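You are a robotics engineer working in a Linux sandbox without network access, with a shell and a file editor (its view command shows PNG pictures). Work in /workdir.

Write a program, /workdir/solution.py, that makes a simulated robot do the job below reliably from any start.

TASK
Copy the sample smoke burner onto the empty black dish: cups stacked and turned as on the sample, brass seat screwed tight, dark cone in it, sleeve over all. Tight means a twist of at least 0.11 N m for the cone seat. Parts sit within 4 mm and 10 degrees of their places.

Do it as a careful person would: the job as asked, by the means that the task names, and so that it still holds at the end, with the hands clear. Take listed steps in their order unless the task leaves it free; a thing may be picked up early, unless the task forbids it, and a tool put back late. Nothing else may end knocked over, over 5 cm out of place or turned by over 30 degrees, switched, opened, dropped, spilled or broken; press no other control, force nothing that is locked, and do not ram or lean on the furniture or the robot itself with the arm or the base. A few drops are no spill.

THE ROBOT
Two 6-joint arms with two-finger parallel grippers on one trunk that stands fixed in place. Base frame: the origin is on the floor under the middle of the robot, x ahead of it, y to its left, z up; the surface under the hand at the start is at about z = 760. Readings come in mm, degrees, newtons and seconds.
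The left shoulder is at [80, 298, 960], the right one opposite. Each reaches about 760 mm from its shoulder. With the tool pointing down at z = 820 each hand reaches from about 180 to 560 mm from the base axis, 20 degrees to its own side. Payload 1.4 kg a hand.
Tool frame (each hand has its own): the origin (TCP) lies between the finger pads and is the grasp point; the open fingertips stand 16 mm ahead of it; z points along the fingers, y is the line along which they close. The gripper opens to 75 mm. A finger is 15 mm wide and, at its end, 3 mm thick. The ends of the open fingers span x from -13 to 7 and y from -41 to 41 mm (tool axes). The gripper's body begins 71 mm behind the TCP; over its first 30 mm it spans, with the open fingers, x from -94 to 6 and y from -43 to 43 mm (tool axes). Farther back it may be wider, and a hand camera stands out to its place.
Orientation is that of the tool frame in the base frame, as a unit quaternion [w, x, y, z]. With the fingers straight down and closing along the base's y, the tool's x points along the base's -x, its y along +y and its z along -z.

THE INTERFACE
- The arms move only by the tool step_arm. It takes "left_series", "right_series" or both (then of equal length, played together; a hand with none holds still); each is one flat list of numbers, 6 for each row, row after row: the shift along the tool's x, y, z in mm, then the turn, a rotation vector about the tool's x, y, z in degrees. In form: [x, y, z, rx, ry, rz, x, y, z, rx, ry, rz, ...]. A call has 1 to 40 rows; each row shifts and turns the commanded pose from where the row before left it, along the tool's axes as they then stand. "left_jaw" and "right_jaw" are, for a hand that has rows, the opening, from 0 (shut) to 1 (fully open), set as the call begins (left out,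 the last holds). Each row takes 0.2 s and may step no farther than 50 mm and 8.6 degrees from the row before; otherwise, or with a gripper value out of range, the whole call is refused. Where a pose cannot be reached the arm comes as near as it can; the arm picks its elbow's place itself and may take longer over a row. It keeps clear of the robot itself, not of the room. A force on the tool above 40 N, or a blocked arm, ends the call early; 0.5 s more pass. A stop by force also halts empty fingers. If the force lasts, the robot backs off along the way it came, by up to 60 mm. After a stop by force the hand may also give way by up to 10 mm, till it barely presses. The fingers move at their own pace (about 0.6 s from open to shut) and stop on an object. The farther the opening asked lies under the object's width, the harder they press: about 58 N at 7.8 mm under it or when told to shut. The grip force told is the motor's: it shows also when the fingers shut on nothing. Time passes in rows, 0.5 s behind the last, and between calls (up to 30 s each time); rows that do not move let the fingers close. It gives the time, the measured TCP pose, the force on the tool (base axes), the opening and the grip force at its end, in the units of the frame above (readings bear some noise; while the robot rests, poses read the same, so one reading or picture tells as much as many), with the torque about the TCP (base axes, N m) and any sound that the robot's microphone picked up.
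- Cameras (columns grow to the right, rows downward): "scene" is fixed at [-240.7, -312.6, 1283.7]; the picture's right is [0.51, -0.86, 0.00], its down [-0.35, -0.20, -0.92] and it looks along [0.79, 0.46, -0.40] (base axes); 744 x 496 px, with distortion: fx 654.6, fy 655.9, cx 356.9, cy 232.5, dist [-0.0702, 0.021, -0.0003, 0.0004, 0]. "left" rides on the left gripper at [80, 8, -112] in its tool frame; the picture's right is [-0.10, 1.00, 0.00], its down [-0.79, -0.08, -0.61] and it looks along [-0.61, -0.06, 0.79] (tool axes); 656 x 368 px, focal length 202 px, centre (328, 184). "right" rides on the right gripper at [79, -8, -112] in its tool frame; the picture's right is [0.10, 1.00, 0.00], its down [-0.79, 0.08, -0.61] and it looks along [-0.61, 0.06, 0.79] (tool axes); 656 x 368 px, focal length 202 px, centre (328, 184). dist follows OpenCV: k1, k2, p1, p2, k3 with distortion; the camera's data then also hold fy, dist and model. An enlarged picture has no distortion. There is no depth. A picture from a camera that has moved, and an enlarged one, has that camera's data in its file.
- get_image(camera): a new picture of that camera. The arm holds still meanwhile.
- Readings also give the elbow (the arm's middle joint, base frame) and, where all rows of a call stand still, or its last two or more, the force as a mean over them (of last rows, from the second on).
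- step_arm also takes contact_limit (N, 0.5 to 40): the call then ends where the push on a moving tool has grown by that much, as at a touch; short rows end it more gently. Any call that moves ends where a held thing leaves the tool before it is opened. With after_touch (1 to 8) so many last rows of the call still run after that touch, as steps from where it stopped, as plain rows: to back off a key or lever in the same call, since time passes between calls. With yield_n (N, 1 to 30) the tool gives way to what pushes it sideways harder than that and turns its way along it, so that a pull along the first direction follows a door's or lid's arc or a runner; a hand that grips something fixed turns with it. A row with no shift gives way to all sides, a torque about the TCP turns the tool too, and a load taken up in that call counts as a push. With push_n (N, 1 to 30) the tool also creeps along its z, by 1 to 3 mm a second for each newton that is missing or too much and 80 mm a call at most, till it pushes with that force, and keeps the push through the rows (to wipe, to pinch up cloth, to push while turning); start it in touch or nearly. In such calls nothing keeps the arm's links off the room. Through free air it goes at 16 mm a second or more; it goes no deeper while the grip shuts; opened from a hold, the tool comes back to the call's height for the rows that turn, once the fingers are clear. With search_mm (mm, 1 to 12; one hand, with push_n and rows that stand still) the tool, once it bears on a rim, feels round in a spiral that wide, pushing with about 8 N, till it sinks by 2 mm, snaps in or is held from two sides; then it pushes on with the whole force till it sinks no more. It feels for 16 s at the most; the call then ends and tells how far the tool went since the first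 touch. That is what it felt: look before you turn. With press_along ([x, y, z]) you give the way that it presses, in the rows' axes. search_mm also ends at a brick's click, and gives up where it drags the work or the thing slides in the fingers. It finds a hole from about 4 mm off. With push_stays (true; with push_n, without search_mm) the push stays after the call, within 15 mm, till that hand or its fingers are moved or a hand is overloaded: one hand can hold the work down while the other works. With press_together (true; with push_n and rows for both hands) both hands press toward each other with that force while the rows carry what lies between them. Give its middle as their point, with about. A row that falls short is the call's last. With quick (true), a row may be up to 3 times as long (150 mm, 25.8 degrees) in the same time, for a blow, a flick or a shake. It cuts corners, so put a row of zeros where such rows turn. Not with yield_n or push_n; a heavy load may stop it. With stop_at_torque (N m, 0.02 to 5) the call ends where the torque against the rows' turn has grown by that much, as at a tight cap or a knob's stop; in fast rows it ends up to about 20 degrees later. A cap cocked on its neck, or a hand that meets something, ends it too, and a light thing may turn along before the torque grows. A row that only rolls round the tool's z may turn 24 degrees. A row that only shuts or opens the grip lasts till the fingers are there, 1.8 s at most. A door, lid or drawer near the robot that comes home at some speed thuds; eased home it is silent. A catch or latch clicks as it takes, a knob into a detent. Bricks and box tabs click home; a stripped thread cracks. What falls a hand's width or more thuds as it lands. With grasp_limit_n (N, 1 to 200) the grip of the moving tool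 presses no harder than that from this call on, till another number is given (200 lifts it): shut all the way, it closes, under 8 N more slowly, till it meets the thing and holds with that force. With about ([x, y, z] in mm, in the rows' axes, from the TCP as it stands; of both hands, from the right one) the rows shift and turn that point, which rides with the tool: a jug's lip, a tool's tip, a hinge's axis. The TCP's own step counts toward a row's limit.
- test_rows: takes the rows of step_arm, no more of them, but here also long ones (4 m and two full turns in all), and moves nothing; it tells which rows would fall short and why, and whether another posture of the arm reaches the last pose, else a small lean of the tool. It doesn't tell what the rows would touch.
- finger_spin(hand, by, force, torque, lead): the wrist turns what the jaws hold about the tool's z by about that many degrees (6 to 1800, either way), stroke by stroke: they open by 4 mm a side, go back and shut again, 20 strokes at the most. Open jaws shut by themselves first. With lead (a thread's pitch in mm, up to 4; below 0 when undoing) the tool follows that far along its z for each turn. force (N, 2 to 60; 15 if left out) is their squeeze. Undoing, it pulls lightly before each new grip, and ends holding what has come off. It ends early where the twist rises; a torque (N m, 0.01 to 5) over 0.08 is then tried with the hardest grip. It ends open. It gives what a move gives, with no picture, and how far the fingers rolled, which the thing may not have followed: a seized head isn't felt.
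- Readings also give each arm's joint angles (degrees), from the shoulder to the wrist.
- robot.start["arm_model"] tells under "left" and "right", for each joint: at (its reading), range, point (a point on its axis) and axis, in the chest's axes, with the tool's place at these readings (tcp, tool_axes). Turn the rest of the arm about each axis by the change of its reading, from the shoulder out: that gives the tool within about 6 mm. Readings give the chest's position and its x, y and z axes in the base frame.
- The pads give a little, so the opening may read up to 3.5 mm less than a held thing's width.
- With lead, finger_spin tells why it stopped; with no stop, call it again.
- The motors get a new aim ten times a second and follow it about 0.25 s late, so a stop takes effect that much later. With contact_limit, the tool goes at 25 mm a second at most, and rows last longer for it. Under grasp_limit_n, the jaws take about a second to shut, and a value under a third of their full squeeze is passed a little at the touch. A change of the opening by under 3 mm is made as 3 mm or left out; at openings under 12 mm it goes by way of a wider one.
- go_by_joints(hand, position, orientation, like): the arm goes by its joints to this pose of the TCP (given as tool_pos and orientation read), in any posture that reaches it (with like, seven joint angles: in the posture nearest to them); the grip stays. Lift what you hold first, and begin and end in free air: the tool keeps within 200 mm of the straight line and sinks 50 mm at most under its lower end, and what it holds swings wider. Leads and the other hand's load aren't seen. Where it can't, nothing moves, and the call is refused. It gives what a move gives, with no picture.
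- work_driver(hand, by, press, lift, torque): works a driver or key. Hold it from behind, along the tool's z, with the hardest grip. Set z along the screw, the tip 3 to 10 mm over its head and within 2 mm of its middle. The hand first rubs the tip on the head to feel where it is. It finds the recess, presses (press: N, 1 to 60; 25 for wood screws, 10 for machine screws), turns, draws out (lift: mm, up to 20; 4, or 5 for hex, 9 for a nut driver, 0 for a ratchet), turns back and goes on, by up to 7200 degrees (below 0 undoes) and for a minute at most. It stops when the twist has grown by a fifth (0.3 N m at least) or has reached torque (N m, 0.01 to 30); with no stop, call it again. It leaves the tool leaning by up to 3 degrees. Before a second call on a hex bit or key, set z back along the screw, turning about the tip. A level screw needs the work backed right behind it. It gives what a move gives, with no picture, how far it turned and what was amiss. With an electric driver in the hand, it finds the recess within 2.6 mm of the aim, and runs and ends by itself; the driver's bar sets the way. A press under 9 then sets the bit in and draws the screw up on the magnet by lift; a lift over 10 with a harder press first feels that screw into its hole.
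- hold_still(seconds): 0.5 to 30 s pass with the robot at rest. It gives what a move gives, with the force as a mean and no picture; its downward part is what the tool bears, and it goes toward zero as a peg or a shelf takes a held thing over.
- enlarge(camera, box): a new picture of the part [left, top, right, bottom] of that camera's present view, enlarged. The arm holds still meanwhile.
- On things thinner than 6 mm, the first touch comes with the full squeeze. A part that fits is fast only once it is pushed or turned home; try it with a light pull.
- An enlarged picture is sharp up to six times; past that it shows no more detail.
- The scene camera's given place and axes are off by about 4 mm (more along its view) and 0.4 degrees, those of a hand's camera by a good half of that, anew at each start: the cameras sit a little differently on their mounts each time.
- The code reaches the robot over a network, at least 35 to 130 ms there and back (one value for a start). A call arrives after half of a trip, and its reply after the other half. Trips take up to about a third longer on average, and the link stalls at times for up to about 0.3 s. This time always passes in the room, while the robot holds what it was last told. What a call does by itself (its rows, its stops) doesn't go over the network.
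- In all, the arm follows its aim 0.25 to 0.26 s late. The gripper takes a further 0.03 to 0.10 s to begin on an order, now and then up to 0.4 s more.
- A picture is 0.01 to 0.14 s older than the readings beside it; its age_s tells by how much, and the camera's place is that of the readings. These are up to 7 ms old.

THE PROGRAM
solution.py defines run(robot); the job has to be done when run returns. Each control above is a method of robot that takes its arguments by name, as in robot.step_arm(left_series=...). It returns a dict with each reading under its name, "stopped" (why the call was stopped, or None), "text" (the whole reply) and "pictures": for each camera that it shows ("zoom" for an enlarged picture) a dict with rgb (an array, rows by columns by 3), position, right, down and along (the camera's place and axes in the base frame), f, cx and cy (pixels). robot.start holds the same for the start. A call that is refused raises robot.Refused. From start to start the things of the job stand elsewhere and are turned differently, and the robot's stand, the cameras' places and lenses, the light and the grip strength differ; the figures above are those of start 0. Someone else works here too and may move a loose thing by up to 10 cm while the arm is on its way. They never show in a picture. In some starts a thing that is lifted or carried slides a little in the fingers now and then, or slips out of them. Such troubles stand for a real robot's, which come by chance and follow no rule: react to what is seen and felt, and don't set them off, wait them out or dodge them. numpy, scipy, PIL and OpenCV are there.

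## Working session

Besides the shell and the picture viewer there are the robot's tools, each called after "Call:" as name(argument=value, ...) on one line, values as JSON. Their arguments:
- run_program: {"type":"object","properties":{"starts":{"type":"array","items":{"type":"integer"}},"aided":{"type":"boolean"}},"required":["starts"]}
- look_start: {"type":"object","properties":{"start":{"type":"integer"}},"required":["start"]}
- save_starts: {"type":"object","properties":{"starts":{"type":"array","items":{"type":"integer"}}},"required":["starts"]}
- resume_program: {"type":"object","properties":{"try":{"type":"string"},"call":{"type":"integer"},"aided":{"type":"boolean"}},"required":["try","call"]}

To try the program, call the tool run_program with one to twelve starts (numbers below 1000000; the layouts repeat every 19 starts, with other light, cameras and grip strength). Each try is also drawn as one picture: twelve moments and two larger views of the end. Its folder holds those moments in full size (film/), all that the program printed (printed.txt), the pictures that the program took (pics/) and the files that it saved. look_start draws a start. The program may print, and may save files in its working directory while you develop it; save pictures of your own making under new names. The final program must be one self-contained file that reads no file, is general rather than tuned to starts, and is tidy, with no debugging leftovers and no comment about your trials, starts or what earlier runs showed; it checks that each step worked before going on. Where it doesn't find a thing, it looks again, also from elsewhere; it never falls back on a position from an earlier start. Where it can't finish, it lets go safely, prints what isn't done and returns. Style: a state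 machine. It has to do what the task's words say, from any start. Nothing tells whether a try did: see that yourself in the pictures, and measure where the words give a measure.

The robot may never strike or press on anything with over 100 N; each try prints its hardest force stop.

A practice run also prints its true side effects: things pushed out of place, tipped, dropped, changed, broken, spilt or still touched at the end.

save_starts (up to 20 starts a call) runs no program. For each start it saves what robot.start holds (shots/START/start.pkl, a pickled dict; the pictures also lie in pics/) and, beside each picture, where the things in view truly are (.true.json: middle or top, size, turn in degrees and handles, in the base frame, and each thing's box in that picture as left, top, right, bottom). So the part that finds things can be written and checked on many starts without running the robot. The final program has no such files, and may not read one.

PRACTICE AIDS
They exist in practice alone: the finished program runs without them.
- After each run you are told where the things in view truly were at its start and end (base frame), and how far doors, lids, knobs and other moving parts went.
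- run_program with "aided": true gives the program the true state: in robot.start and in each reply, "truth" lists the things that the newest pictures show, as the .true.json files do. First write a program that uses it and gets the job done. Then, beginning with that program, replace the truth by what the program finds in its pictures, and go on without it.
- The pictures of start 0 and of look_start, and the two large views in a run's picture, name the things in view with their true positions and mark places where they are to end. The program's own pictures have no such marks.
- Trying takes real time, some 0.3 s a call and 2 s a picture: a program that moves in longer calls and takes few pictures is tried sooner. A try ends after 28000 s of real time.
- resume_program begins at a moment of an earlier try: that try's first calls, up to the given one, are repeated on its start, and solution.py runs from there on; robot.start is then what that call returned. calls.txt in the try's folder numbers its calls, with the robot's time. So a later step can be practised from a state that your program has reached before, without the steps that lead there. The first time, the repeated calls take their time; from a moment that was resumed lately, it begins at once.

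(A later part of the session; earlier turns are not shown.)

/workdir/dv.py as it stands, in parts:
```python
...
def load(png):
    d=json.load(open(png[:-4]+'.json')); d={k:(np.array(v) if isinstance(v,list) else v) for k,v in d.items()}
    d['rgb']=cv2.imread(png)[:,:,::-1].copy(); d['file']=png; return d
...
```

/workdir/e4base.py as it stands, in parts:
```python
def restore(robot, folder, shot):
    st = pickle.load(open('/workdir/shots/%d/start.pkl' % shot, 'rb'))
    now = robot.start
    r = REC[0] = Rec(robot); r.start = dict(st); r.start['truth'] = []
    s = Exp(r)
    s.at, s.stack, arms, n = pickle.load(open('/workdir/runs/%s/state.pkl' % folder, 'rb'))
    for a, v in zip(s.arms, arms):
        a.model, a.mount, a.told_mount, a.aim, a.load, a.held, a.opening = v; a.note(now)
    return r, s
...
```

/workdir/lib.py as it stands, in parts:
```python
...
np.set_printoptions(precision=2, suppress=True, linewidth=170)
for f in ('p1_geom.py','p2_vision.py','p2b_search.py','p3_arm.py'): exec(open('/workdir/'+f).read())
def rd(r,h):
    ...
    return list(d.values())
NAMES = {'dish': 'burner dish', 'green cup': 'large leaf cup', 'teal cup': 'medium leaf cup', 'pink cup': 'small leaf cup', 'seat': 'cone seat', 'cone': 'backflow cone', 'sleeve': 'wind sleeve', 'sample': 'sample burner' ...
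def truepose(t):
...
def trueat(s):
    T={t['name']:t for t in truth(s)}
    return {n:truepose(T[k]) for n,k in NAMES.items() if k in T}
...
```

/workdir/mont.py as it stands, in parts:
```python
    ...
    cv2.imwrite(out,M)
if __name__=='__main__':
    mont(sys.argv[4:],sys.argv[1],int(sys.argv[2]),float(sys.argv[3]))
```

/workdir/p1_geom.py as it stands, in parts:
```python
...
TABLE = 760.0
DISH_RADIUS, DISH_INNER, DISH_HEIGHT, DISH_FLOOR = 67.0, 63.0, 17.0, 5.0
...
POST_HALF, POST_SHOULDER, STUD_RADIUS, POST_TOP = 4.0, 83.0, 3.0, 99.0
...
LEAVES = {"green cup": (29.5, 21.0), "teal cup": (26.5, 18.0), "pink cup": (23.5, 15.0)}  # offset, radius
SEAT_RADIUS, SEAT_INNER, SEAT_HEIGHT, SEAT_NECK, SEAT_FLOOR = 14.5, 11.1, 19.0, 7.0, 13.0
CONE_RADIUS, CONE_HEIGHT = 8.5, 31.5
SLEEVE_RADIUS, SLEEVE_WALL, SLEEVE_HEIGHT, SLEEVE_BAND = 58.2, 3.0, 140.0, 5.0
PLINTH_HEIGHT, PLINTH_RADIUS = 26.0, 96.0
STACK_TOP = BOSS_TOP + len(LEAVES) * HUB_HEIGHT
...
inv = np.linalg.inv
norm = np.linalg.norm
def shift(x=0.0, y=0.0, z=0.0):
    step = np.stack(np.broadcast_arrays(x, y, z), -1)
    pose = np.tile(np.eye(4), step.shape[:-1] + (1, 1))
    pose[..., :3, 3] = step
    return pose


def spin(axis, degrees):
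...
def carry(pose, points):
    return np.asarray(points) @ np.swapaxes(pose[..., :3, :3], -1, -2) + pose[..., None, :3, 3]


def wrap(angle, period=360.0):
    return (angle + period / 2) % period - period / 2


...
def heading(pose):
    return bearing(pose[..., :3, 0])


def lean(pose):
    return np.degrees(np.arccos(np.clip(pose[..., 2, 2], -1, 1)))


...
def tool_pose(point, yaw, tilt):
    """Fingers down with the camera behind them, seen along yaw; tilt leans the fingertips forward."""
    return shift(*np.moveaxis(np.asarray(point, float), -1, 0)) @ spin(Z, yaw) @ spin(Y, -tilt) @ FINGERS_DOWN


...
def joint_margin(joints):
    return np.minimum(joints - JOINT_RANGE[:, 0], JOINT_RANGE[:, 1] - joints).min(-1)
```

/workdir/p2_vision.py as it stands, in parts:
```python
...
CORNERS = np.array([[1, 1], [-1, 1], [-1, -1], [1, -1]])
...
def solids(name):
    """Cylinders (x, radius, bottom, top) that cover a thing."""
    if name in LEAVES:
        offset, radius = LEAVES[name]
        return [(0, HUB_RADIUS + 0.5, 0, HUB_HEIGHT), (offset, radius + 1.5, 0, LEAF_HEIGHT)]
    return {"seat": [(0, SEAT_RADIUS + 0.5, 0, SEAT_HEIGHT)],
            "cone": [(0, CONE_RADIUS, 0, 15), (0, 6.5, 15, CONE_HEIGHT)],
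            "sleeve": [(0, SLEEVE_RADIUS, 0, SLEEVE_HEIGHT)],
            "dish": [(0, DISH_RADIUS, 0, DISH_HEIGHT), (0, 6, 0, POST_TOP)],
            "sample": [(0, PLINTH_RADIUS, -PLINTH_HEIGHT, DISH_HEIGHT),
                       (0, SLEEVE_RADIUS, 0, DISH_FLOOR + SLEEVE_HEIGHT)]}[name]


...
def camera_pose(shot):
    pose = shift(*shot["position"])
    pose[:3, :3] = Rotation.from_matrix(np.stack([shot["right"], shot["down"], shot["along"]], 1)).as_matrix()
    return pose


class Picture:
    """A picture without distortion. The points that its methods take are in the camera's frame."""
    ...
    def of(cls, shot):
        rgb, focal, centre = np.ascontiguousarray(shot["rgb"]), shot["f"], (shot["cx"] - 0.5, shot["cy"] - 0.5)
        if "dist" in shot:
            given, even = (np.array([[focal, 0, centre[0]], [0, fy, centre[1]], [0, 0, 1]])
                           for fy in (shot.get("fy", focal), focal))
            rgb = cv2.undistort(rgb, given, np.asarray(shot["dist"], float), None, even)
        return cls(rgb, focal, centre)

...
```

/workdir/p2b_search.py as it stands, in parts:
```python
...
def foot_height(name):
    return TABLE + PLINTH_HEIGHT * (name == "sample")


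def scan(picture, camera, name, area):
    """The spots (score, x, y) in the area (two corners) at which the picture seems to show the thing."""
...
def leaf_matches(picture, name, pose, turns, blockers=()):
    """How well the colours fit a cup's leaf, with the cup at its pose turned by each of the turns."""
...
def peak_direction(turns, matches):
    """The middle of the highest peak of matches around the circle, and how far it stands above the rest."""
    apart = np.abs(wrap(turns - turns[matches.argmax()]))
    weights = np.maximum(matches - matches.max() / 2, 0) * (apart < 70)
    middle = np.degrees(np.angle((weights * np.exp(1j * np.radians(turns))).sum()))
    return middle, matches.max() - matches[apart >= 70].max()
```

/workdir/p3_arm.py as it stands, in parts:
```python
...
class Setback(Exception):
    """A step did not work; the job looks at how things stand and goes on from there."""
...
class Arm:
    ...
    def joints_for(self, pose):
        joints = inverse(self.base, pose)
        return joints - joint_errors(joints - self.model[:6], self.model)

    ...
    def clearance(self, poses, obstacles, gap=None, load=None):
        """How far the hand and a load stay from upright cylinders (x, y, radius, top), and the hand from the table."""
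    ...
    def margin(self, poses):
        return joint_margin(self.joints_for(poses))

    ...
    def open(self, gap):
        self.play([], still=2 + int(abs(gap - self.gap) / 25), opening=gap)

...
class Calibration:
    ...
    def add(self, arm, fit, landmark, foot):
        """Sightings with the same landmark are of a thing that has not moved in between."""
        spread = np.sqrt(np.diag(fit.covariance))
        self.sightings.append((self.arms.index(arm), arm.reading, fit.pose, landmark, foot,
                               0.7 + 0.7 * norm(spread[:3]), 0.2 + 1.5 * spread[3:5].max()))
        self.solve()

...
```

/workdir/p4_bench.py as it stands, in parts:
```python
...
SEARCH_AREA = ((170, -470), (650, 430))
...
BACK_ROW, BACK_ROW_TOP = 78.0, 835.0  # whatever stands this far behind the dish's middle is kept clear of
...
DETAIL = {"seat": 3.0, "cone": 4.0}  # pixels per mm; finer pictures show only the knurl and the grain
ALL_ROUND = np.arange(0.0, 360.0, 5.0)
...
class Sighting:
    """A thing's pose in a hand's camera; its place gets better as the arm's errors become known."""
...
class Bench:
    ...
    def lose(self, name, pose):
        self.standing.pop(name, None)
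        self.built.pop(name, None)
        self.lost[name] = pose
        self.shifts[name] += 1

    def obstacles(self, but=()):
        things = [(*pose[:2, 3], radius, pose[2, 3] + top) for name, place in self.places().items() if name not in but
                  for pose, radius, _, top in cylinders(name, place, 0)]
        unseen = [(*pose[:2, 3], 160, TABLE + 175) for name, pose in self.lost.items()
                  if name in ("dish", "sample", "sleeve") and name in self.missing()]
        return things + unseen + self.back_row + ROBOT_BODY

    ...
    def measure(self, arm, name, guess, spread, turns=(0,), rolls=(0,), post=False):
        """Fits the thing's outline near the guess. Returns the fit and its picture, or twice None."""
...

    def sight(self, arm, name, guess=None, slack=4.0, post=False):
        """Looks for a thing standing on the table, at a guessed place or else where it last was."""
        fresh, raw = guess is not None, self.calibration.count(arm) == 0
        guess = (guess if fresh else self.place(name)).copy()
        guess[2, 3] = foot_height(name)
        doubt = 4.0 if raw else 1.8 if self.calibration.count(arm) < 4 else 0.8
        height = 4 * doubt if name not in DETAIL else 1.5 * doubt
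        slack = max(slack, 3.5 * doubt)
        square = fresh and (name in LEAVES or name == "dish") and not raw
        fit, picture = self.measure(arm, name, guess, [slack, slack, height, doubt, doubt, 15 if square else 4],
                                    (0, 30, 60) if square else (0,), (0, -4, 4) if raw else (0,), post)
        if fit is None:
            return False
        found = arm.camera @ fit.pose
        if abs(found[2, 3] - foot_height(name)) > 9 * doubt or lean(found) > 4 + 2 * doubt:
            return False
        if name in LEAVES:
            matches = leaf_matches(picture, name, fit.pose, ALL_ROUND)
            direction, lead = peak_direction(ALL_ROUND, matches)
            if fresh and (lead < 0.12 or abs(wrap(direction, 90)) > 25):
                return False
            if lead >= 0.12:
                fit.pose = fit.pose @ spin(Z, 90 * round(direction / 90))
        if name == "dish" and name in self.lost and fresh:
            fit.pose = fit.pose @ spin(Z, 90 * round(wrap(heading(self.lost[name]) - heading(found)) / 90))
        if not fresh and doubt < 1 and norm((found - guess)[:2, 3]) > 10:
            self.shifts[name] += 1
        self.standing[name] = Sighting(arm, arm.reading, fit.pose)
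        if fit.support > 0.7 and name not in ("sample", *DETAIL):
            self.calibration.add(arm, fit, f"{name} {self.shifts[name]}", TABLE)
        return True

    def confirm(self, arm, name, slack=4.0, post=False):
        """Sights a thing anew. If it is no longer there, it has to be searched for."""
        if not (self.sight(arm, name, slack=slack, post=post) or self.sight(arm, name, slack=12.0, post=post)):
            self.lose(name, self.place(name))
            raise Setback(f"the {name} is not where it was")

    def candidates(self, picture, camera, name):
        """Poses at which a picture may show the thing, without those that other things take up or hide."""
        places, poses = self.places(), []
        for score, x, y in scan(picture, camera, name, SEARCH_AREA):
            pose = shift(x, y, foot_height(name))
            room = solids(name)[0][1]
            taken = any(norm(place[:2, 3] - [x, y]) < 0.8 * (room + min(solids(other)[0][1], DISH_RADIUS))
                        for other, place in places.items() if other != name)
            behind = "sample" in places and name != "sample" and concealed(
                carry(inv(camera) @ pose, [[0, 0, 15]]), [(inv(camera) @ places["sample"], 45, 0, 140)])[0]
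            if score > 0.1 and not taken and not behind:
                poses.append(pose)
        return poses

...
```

```bash
cd /workdir && python3 - <<'E'
s=open('p4_bench.py').read()
a=s.index('    def sight(self'); b=s.index('    def confirm')
s=s[:a]+'''    def sight(self, arm, name, guess=None, slack=4.0, post=False):
        """Looks for a thing standing on the table, at a guessed place or else where it last was."""
        fresh, count = guess is not None, self.calibration.count(arm)
        before = self.place(name) if name in self.standing else self.lost.get(name, guess)
        guess = shift(*(guess if fresh else before)[:2, 3], foot_height(name)) @ spin(Z, heading(before))
        doubt = 4.0 if count == 0 else 1.8 if count < 4 else 0.8
        slack, square = max(slack, 3.5 * doubt), post or (fresh and name in LEAVES)
        spread = [slack, slack, (1.5 if name in DETAIL else 4) * doubt, doubt, doubt, 15 if square else 3]
        fit, picture = self.measure(arm, name, guess, spread, (0, 30, -30) if square else (0,),
                                    (0,) if count else (0, -4, 4), post)
        if fit is None:
            return False
        found = arm.camera @ fit.pose
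        if abs(found[2, 3] - guess[2, 3]) > 9 * doubt or lean(found) > 4 + 2 * doubt:
            return False
        turn = wrap(heading(guess) - heading(found))
        if name in LEAVES:
            direction, lead = peak_direction(ALL_ROUND, leaf_matches(picture, name, fit.pose, ALL_ROUND))
            if lead > 0.12 and abs(wrap(direction, 90)) < 25:
                turn = direction
            elif fresh:
                return False
        fit.pose = fit.pose @ spin(Z, 90 * round(turn / 90))
        if doubt < 1 and norm((found - before)[:2, 3]) > 10:
            self.shifts[name] += 1
        self.standing[name] = Sighting(arm, arm.reading, fit.pose)
        if fit.support > 0.7 and name not in ("sample", *DETAIL):
            self.calibration.add(arm, fit, f"{name} {self.shifts[name]}", TABLE)
        return True

    def put(self, arm, name, pose):
        """Notes that a thing has been moved to the pose."""
        self.standing[name] = Sighting(arm, arm.reading, inv(arm.camera) @ pose)
        self.shifts[name] += 1

'''+s[b:]
open('p4_bench.py','w').write(s)
E
cat > p5_plan.py <<'E'
# ---------------------------------------------------------------------------------------------------
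# Choosing grips
# ---------------------------------------------------------------------------------------------------

PAD = 10.0  # the part of the pads that grips lies this far ahead of the TCP
YAWS = np.arange(0.0, 360.0, 10.0)


@dataclass(frozen=True)
class Handling:
    width: float     # between the pads
    opening: float
    force: float
    height: float    # of the pads above the thing's foot
    hover: float     # how far above the grip the fingers are still clear of the thing
    entry: float     # how far above the table its foot passes on the way to its place
    tilts: tuple = (12, 20, 28, 36)


HANDLING = {"seat": Handling(28.5, 44, 30, 13, 14, POST_TOP + 5),
            "cone": Handling(11, 30, 8, 17, 22, STACK_TOP + SEAT_HEIGHT + 5),
            "sleeve": Handling(2, 26, 58, SLEEVE_HEIGHT - 22, 38, STACK_TOP + SEAT_FLOOR + CONE_HEIGHT + 12,
                               (20, 28, 36, 44, 52)),
            **{name: Handling(21.5, 36, 25, 20.5, 14, POST_TOP + 5) for name in LEAVES}}


def grip(height, yaw, tilt):
    """The tool's pose, in a thing's frame, with the pads on the thing's axis."""
    return spin(Z, yaw) @ shift(z=height) @ tool_pose(np.zeros(3), 0, tilt) @ shift(z=-PAD)


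def grips(name):
    """The ways to hold a thing (kinds by yaws), and how much each is liked."""
    handling = HANDLING[name]
    tilts = np.array(handling.tilts, float)[:, None]
    if name == "sleeve":
        pinches = [spin(Z, YAWS) @ shift(9, side * (SLEEVE_RADIUS - SLEEVE_WALL)) @ grip(handling.height, 0, tilts)
                   for side in (1, -1)]
        return np.concatenate(pinches), np.tile(-0.4 * (tilts - 20), (2, len(YAWS)))
    beside_leaf = (np.abs(wrap(YAWS, 180)) < 25) * (name in LEAVES)
    return grip(handling.height - 3.5 * beside_leaf, YAWS, tilts), 3.0 * beside_leaf - 0.3 * np.abs(tilts - 20)


def worth(value, least, enough):
    return np.minimum(value, enough) - (100 + 5 * (least - value)) * (value < least)


def through_stroke(merits, turn):
    """For each yaw, the least merit on a clockwise stroke that starts there."""
    return np.min([np.roll(merits, steps, -1) for steps in range(int(turn / YAWS[1]) + 1)], 0)


class Planner:
    """Rates tool poses by the room that they leave the joints and the hand; below 0 they cannot be used."""

    def __init__(self, bench):
        self.bench = bench

    def merits(self, arm, name, poses, rise, but, load=None):
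        way = np.array([shift(z=share * rise) @ poses for share in (0, 0.5, 1)])
        joints = arm.joints_for(way)
        room = arm.clearance(way, self.bench.obstacles((name, *but)), HANDLING[name].opening + 6, load).min(0)
        return (worth(joint_margin(joints).min(0), 4, 15) + worth(room, 5, 18) + worth(way[0, ..., 1, 3] * arm.side, -230, 0) / 20
                - 0.03 * np.abs(joints[0, ..., 5]) - 0.01 * norm(way[0, ..., :2, 3] - arm.base[:2], axis=-1) + 40)

    def taking(self, arm, name, place):
        poses, liking = grips(name)
        rise = HANDLING[name].entry if name == "sleeve" else HANDLING[name].hover + 30
        return self.merits(arm, name, place @ poses, rise, ()) + liking

    def putting(self, arm, name, poses, target):
        rise = HANDLING[name].entry + 12 - target[2, 3]
        merits = self.merits(arm, name, self.bench.place("dish") @ target @ poses, rise, ("dish", *self.bench.built))
        return through_stroke(merits, 60) if name == "seat" else merits

    def direct(self, name, places, target):
        """For each place, the best (merit, arm, grip) with which one hand takes the thing from there to the target."""
        poses, best = grips(name)[0], [(-np.inf, None, None)] * len(places)
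        for arm in self.bench.arms:
            putting = self.putting(arm, name, poses, target)
            putting = putting if name in LEAVES else putting.max(-1, keepdims=True)
            for index, place in enumerate(places):
                taking = self.taking(arm, name, place)
                merits = np.minimum(taking, putting) + 0.2 * np.maximum(taking, putting).clip(0) * (np.minimum(taking, putting) > 0)
                if merits.max() > best[index][0]:
                    best[index] = (merits.max(), arm, poses.reshape(-1, 4, 4)[merits.argmax()])
        return best

    def choose_grip(self, name, target):
        """A grip that reaches the target if there is one, else one with which the thing can be set down elsewhere."""
        place = self.bench.place(name)
        merit, arm, pose = self.direct(name, [place], target)[0]
        if merit < 0:
            merits = np.array([self.taking(arm, name, place) for arm in self.bench.arms])
            hand, *index = np.unravel_index(merits.argmax(), merits.shape)
            merit, arm, pose = merits.max(), self.bench.arms[hand], grips(name)[0][tuple(index)]
        if merit < 0:
            raise Setback(f"no hand can get at the {name}")
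        return arm, pose

    def choose_turn(self, arm, target):
        """The target, turned to suit the hand if the held thing is round, or None if the hand cannot get there."""
        turns = spin(Z, [0.0] if arm.load in LEAVES else YAWS)
        merits = self.putting(arm, arm.load, turns @ inv(arm.held), target)
        if arm.load in LEAVES:
            return target if merits[0] > -40 - 100 * (arm.margin(self.bench.place("dish") @ target @ inv(arm.held)) > 2) * 0 else None
        return target @ turns[merits.argmax()] if merits.max() > 0 else None

    def choose_spot(self, arm, target):
        """A free place on the table for the held thing, from which it can best be taken to the target."""
        name, (x, y) = arm.load, self.bench.place("dish")[:2, 3]
        nearest = -100 if name == "sleeve" else -130
        spots = [(x + dx, y + dy) for dx in range(nearest, -20, 35) for dy in range(-210, 211, 35)]
        spots += [tuple(self.bench.lost[name][:2, 3])] * (name in self.bench.lost)
        places = shift(*np.transpose(spots), TABLE)[:, None] @ spin(Z, YAWS[::2])
        merits = self.merits(arm, name, places @ inv(arm.held), 40, (), (name, arm.held))
        usable = np.argwhere(merits > 0)
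        if name not in LEAVES:
            usable = [(spot, turn) for spot, turn in usable if turn == merits[spot].argmax()]
        usable = sorted(map(tuple, usable), key=lambda index: -merits[index])[:120]
        if not usable:
            raise Setback(f"there is no free place for the {name}")
        onward = self.direct(name, [places[index] for index in usable], target)
        return places[max(zip(usable, onward), key=lambda pair: merits[pair[0]] + pair[1][0])[0]]

    def choose_stroke(self):
        """The arm, tilt, starting yaw and turn of the best stroke for screwing the seat."""
        seat, poses = shift(*self.bench.place("seat")[:3, 3]), grips("seat")
        options = []
        for arm in self.bench.arms:
            merits = self.merits(arm, "seat", seat @ poses[0], 20, ("dish", *self.bench.built)) + poses[1]
            for turn in (40, 60, 80, 100, 120):
                least = through_stroke(merits, turn)
                kind, yaw = np.unravel_index(least.argmax(), least.shape)
                options.append((least.max() + 0.25 * turn, arm, HANDLING["seat"].tilts[kind], YAWS[yaw], turn))
        merit, *stroke = max(options, key=lambda option: option[0])
        if merit < 30:
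            raise Setback("no hand has room to turn the seat")
        return stroke


E
python3 - <<'E'
s=open('/workdir/p5_plan.py').read()
s=s.replace('''        if arm.load in LEAVES:
            return target if merits[0] > -40 - 100 * (arm.margin(self.bench.place("dish") @ target @ inv(arm.held)) > 2) * 0 else None
''','')
s=s.replace('''        return (worth(joint_margin(joints).min(0), 4, 15) + worth(room, 5, 18) + worth(way[0, ..., 1, 3] * arm.side, -230, 0) / 20
                - 0.03 * np.abs(joints[0, ..., 5]) - 0.01 * norm(way[0, ..., :2, 3] - arm.base[:2], axis=-1) + 40)''','''        spots = poses[..., :2, 3]
        return (worth(joint_margin(joints).min(0), 3, 15) + worth(room, 4, 18) + 25 - 100 * (spots[..., 1] * arm.side < -240)
                - 0.03 * np.abs(joints[0, ..., 5]) - 0.01 * norm(spots - arm.base[:2], axis=-1))''')
s=s.replace('''                taking = self.taking(arm, name, place)
                merits = np.minimum(taking, putting) + 0.2 * np.maximum(taking, putting).clip(0) * (np.minimum(taking, putting) > 0)
''','''                taking = self.taking(arm, name, place)
                merits = 0.8 * np.minimum(taking, putting) + 0.2 * np.maximum(taking, putting)
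''')
s=s.replace('''        merit, arm, pose = self.direct(name, [place], target)[0]
        if merit < 0:''','''        merit, arm, pose = self.direct(name, [place], target)[0]
        if merit < 0:''')
open('/workdir/p5_plan.py','w').write(s)
E
cat > t12.py <<'E'
from lib import *
for f in ('p4_bench.py','p5_plan.py'): exec(open(f).read())
import time
class R: pass
def bench_for(s):
    r=R(); r.start=pickle.load(open('shots/%d/start.pkl'%s,'rb')); b=Bench(r); A=trueat(s)
    if 'sample' not in A: A['sample']=A['dish']@shift(-175,0,26)
    for n,p in A.items(): b.put(b.arms[0],n,p)
    d=A['dish']; b.back_row=[(d[0,3]+BACK_ROW+1000,d[1,3]-40,1000,BACK_ROW_TOP)]
    return b,A
if __name__=='__main__':
  for s in range(19):
    b,A=bench_for(s); P=Planner(b); out='%2d'%s; t=time.time()
    for n,tg in (('green cup',shift(z=18)),('teal cup',shift(z=42)@spin(Z,-90)),('pink cup',shift(z=66)@spin(Z,180)),('seat',shift(z=90)),('cone',shift(z=103)),('sleeve',shift(z=5))):
        m,arm,g=P.direct(n,[b.place(n)],tg)[0]; out+=' | %s %s %3.0f t%2.0f'%(n[:4],arm.hand[0],m,180-lean(g))
        if m<0:
            try:
                arm,g=P.choose_grip(n,tg); arm.load,arm.held=n,inv(g); b.lose(n,b.place(n)); sp=P.choose_spot(arm,tg); arm.load=None; b.put(arm,n,sp)
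                m,a2,g=P.direct(n,[sp],tg)[0]; out+=' ->%s%s %.0f'%(arm.hand[0],a2.hand[0],m)
            except Setback as e: out+=' !!'+str(e); arm.load=None
        b.standing.pop(n,None); b.built[n]=tg
        if n=='seat': a,tl,y,tu=P.choose_stroke(); out+=' [%s t%d %d]'%(a.hand[0],tl,tu)
    print(out,'%.0fs'%(time.time()-t))
E
python3 t12.py
```

```text
 0 | gree l  53 t20 | teal l  49 t36 | pink l  52 t20 | seat l  47 t20 [l t12 120] | cone l  50 t28 | slee r  45 t44 0s
 1 | gree r  39 t36 | teal l  52 t20 | pink l  53 t20 | seat l  47 t20 [l t28 100] | cone l  51 t20 | slee r  45 t44 0s
 2 | gree r  54 t20 | teal l  53 t20 | pink r  51 t12 | seat r  38 t36 [r t20 120] | cone r -44 t36 !!no hand can get at the cone | slee r  51 t28 0s
 3 | gree r  52 t20 | teal l -163 t36 !!no hand can get at the teal cup | pink r  49 t28 | seat r  48 t20 [r t28 120] | cone r  51 t20 | slee r  48 t36 0s
 4 | gree r  53 t20 | teal l -230 t36 ->ll 52 | pink r  45 t20 | seat r  48 t20 [r t28 120] | cone l  52 t20 | slee r  48 t36 1s
 5 | gree r  52 t20 | teal r  51 t20 | pink r  51 t20 | seat r  46 t28 [r t20 120] | cone r  51 t20 | slee r  48 t36 0s
 6 | gree l  53 t20 | teal r -87 t36 !!no hand can get at the teal cup | pink r  53 t12 | seat r  48 t20 [r t20 120] | cone r  52 t20 | slee r  52 t28 0s
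 7 | gree l  53 t20 | teal l  52 t20 | pink r  43 t12 | seat l  49 t20 [r t20 120] | cone l  52 t20 | slee r  52 t28 0s
 8 | gree r  52 t20 | teal r  51 t20 | pink r  46 t12 | seat r  48 t20 [r t20 120] | cone l -48 t36 !!no hand can get at the cone | slee r  51 t28 0s
 9 | gree r  44 t36 | teal l -92 t20 !!no hand can get at the teal cup | pink l  54 t20 | seat l  48 t20 [l t20 120] | cone l -62 t12 !!no hand can get at the cone | slee r  49 t36 0s
10 | gree r  52 t20 | teal l  52 t20 | pink r  31 t36 | seat r  49 t20 [r t20 120] | cone r -54 t12 !!no hand can get at the cone | slee r  52 t28 0s
11 | gree r -49 t12 ->lr 52 | teal l  53 t20 | pink r  52 t20 | seat l  39 t12 [l t20 120] | cone l  51 t20 | slee r  51 t28 1s
12 | gree r  52 t20 | teal l  52 t20 | pink r  51 t20 | seat r  49 t20 [r t20 120] | cone r  52 t20 | slee r  51 t28 0s
13 | gree l  53 t20 | teal l  52 t20 | pink r -183 t20 ->rl 51 | seat r  48 t20 [l t12 120] | cone l  52 t20 | slee r  48 t36 1s
14 | gree r  45 t36 | teal l -57 t36 ->lr 53 | pink l  51 t20 | seat r  49 t20 [r t20 120] | cone r  52 t20 | slee r  52 t20 1s
15 | gree r  47 t28 | teal l  53 t20 | pink r -87 t28 !!no hand can get at the pink cup | seat r  48 t20 [r t20 120] | cone r  51 t20 | slee r  48 t36 0s
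16 | gree r -46 t12 ->lr 53 | teal r -45 t12 ->lr 51 | pink r  51 t20 | seat r  30 t36 [r t20 120] | cone r  52 t20 | slee r  52 t28 1s
17 | gree r  53 t20 | teal l  42 t20 | pink l  47 t12 | seat r  47 t28 [r t20 120] | cone r  49 t20 | slee r  49 t36 0s
18 | gree l  52 t20 | teal l  52 t20 | pink l  53 t20 | seat l  48 t20 [l t20 120] | cone l  52 t20 | slee r  48 t36 0s
```

```bash
cd /workdir && cat > t13.py <<'E'
from t12 import *
for s,n in ((2,'cone'),(3,'teal cup'),(6,'teal cup'),(8,'cone'),(9,'teal cup'),(9,'cone'),(10,'cone'),(15,'pink cup')):
    b,A=bench_for(s); order=['green cup','teal cup','pink cup','seat','cone']
    for m in order[:order.index(n)]: b.standing.pop(m)
    print(s,n,A[n][:2,3].round(),{k:tuple((A[k][:2,3]-A[n][:2,3]).round().astype(int).tolist()) for k in b.standing if k!=n and norm(A[k][:2,3]-A[n][:2,3])<190})
    for arm in b.arms:
        best=[]
        for tilt in (-12,0,12,20,28,36,44):
            P=A[n]@grip(HANDLING[n].height,YAWS,tilt); way=np.array([shift(z=z)@P for z in (0,22,45)])
            mg=arm.margin(way).min(0); room=arm.clearance(way,b.obstacles((n,)),HANDLING[n].opening+6).min(0)
            i=np.minimum(mg,room).argmax(); best.append('t%d:y%.0f m%.0f r%.0f'%(tilt,wrap(YAWS[i]+heading(A[n])),mg[i],room[i]))
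        if max(float(x.split('m')[1].split()[0]) for x in best)>0: print('    ',arm.hand,' '.join(best))
E
python3 t13.py
```

```text
2 cone [400.  78.] {'dish': (38, -141), 'sample': (96, 53)}
     left t-12:y-102 m25 r-6 t0:y-102 m33 r-8 t12:y-102 m40 r-8 t20:y28 m47 r-8 t28:y28 m52 r-0 t36:y28 m52 r4 t44:y28 m46 r7
     right t-12:y158 m17 r-6 t0:y128 m8 r-8 t12:y138 m12 r-8 t20:y28 m44 r-8 t28:y28 m59 r-0 t36:y28 m73 r4 t44:y28 m69 r7
3 teal cup [414. 198.] {'pink cup': (-32, -131), 'sample': (61, -45)}
     left t-12:y-155 m-12 r-14 t0:y85 m24 r-15 t12:y125 m-23 r-29 t20:y-45 m57 r-21 t28:y-85 m44 r-21 t36:y-35 m39 r-10 t44:y-55 m38 r-8
     right t-12:y-115 m-50 r-26 t0:y55 m-70 r-28 t12:y45 m-59 r-33 t20:y5 m-59 r-23 t28:y-5 m-59 r-21 t36:y25 m37 r-21 t44:y5 m31 r-13
6 teal cup [306. 106.] {'seat': (8, -104), 'cone': (-42, -108), 'sample': (112, 2)}
     left t-12:y-137 m34 r-5 t0:y-127 m37 r-8 t12:y-137 m20 r-8 t20:y-97 m47 r-8 t28:y-57 m34 r-7 t36:y-57 m26 r-6 t44:y-57 m18 r-6
     right t-12:y133 m10 r-6 t0:y83 m9 r-8 t12:y73 m36 r-8 t20:y63 m51 r-8 t28:y-57 m-6 r-7 t36:y43 m67 r-6 t44:y53 m56 r-6
8 cone [363. 170.] {'dish': (79, -172), 'sample': (109, -6)}
     left t-12:y-140 m15 r-6 t0:y90 m12 r-8 t12:y-140 m2 r-8 t20:y60 m32 r-8 t28:y0 m38 r-2 t36:y0 m30 r2 t44:y0 m23 r6
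     right t-12:y-80 m-14 r-8 t0:y-140 m-43 r-9 t12:y60 m-60 r-13 t20:y60 m30 r-8 t28:y0 m23 r-2 t36:y0 m36 r2 t44:y0 m46 r6
9 teal cup [279. 311.] {'pink cup': (-14, -117), 'cone': (-76, -124), 'sample': (108, -24)}
     left t-12:y122 m20 r-6 t0:y-118 m8 r-8 t12:y-118 m-2 r-8 t20:y-108 m1 r-8 t28:y-108 m-6 r-8 t36:y-68 m26 r-6 t44:y-68 m21 r-6
     right t-12:y-118 m-59 r-8 t0:y72 m-69 r-8 t12:y52 m-59 r-9 t20:y22 m-59 r-15 t28:y12 m-59 r-26 t36:y2 m-59 r-26 t44:y62 m46 r-8
9 cone [203. 187.] {}
     left t-12:y-12 m40 r15 t0:y-2 m29 r16 t12:y-2 m20 r-1 t20:y-162 m-12 r-14 t28:y-152 m-10 r-14 t36:y-132 m-0 r-14 t44:y-122 m-1 r-12
     right t-12:y-22 m16 r14 t0:y-12 m11 r13 t12:y-2 m16 r-1 t20:y148 m21 r-14 t28:y128 m42 r-14 t36:y158 m14 r-9 t44:y158 m11 r2
10 cone [ 436. -136.] {'dish': (-36, 134), 'sleeve': (-23, -104)}
     left t-12:y85 m-11 r-10 t0:y-45 m-70 r-14 t12:y-45 m-59 r-15 t20:y-95 m-59 r-12 t28:y-15 m36 r-1 t36:y-15 m54 r1 t44:y-55 m67 r6
     right t-12:y135 m17 r13 t0:y135 m13 r10 t12:y135 m7 r2 t20:y-15 m54 r-1 t28:y-15 m62 r-1 t36:y-15 m55 r1 t44:y-55 m26 r6
15 pink cup [416. 124.] {'dish': (69, -149), 'sample': (96, 24)}
     left t-12:y-110 m32 r-8 t0:y-110 m35 r-8 t12:y-120 m25 r-13 t20:y-60 m56 r-12 t28:y10 m58 r-6 t36:y10 m51 r-6 t44:y10 m44 r-4
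     right t-12:y-80 m-6 r-8 t0:y-100 m-30 r-8 t12:y50 m-60 r-21 t20:y80 m25 r-15 t28:y10 m40 r-6 t36:y10 m54 r-6 t44:y10 m58 r-4
```

```bash
cd /workdir && python3 - <<'E'
s=open('p2_vision.py').read()
s=s.replace('''            "sample": [(0, PLINTH_RADIUS, -PLINTH_HEIGHT, DISH_HEIGHT),''','''            "sample": [(0, DISH_RADIUS + 3, -PLINTH_HEIGHT, DISH_HEIGHT),''')
open('p2_vision.py','w').write(s)
s=open('p1_geom.py').read().replace("PLINTH_HEIGHT, PLINTH_RADIUS = 26.0, 96.0","PLINTH_HEIGHT, PLINTH_HALF = 26.0, 68.0")
open('p1_geom.py','w').write(s)
s=open('p4_bench.py').read()
s=s.replace('''        unseen = [''','''        if "sample" in self.standing:
            plinth = np.concatenate([np.c_[CORNERS * (PLINTH_HALF - inset), 4 * [0]] for inset in (10, 30)])
            things += [(x, y, radius, z) for (x, y, z), radius in zip(carry(self.place("sample"), plinth), 4 * [13] + 4 * [31])]
        unseen = [''').replace('''min(solids(other)[0][1], DISH_RADIUS))''','''solids(other)[0][1])''')
open('p4_bench.py','w').write(s)
s=open('p5_plan.py').read().replace("tilts: tuple = (12, 20, 28, 36)","tilts: tuple = (0, 12, 20, 28, 36, 43)")
open('p5_plan.py','w').write(s)
s=open('t12.py').read().replace("A['sample']=A['dish']@shift(-175,0,26)","sh=r.start['pictures']['scene']; A['sample']=shift(*scan(Picture.of(sh),camera_pose(sh),'sample',SEARCH_AREA)[0][1:],786)@spin(Z,heading(A['dish']))")
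open('t12.py','w').write(s)
E
python3 t12.py | grep -E '!!|->|t 0|t43'
```

```text
 2 | gree r  54 t20 | teal l  53 t20 | pink r  51 t12 | seat r  39 t43 [r t20 120] | cone l  45 t43 | slee r  51 t28 0s
 4 | gree r  53 t20 | teal l -224 t 0 ->ll 52 | pink l  46 t36 | seat r  48 t20 [r t28 120] | cone l  52 t20 | slee r  48 t36 2s
 6 | gree l  53 t20 | teal r  43 t 0 | pink r  53 t12 | seat r  48 t20 [r t20 120] | cone r  52 t20 | slee r  52 t28 0s
 9 | gree l  49 t 0 | teal l  54 t20 | pink l  54 t20 | seat l  48 t20 [l t20 120] | cone l  49 t 0 | slee r  49 t36 0s
10 | gree r  52 t20 | teal l  52 t20 | pink r  48 t 0 | seat r  49 t20 [r t20 120] | cone r  38 t 0 | slee r  52 t28 0s
11 | gree r  39 t 0 | teal l  53 t20 | pink r  52 t20 | seat l  39 t12 [l t20 120] | cone l  52 t20 | slee r  51 t28 0s
13 | gree l  53 t20 | teal l  52 t20 | pink r -136 t 0 ->rl 51 | seat r  48 t20 [l t12 120] | cone l  52 t20 | slee r  48 t36 2s
14 | gree r  48 t 0 | teal r  48 t28 | pink l  51 t20 | seat r  49 t20 [r t20 120] | cone r  52 t20 | slee r  52 t20 0s
16 | gree r  45 t 0 | teal r  51 t28 | pink r  51 t20 | seat r  36 t43 [r t20 120] | cone r  52 t20 | slee r  52 t28 0s
17 | gree r  53 t20 | teal l  50 t12 | pink l  48 t 0 | seat r  47 t28 [r t20 120] | cone r  49 t20 | slee r  49 t36 0s
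```

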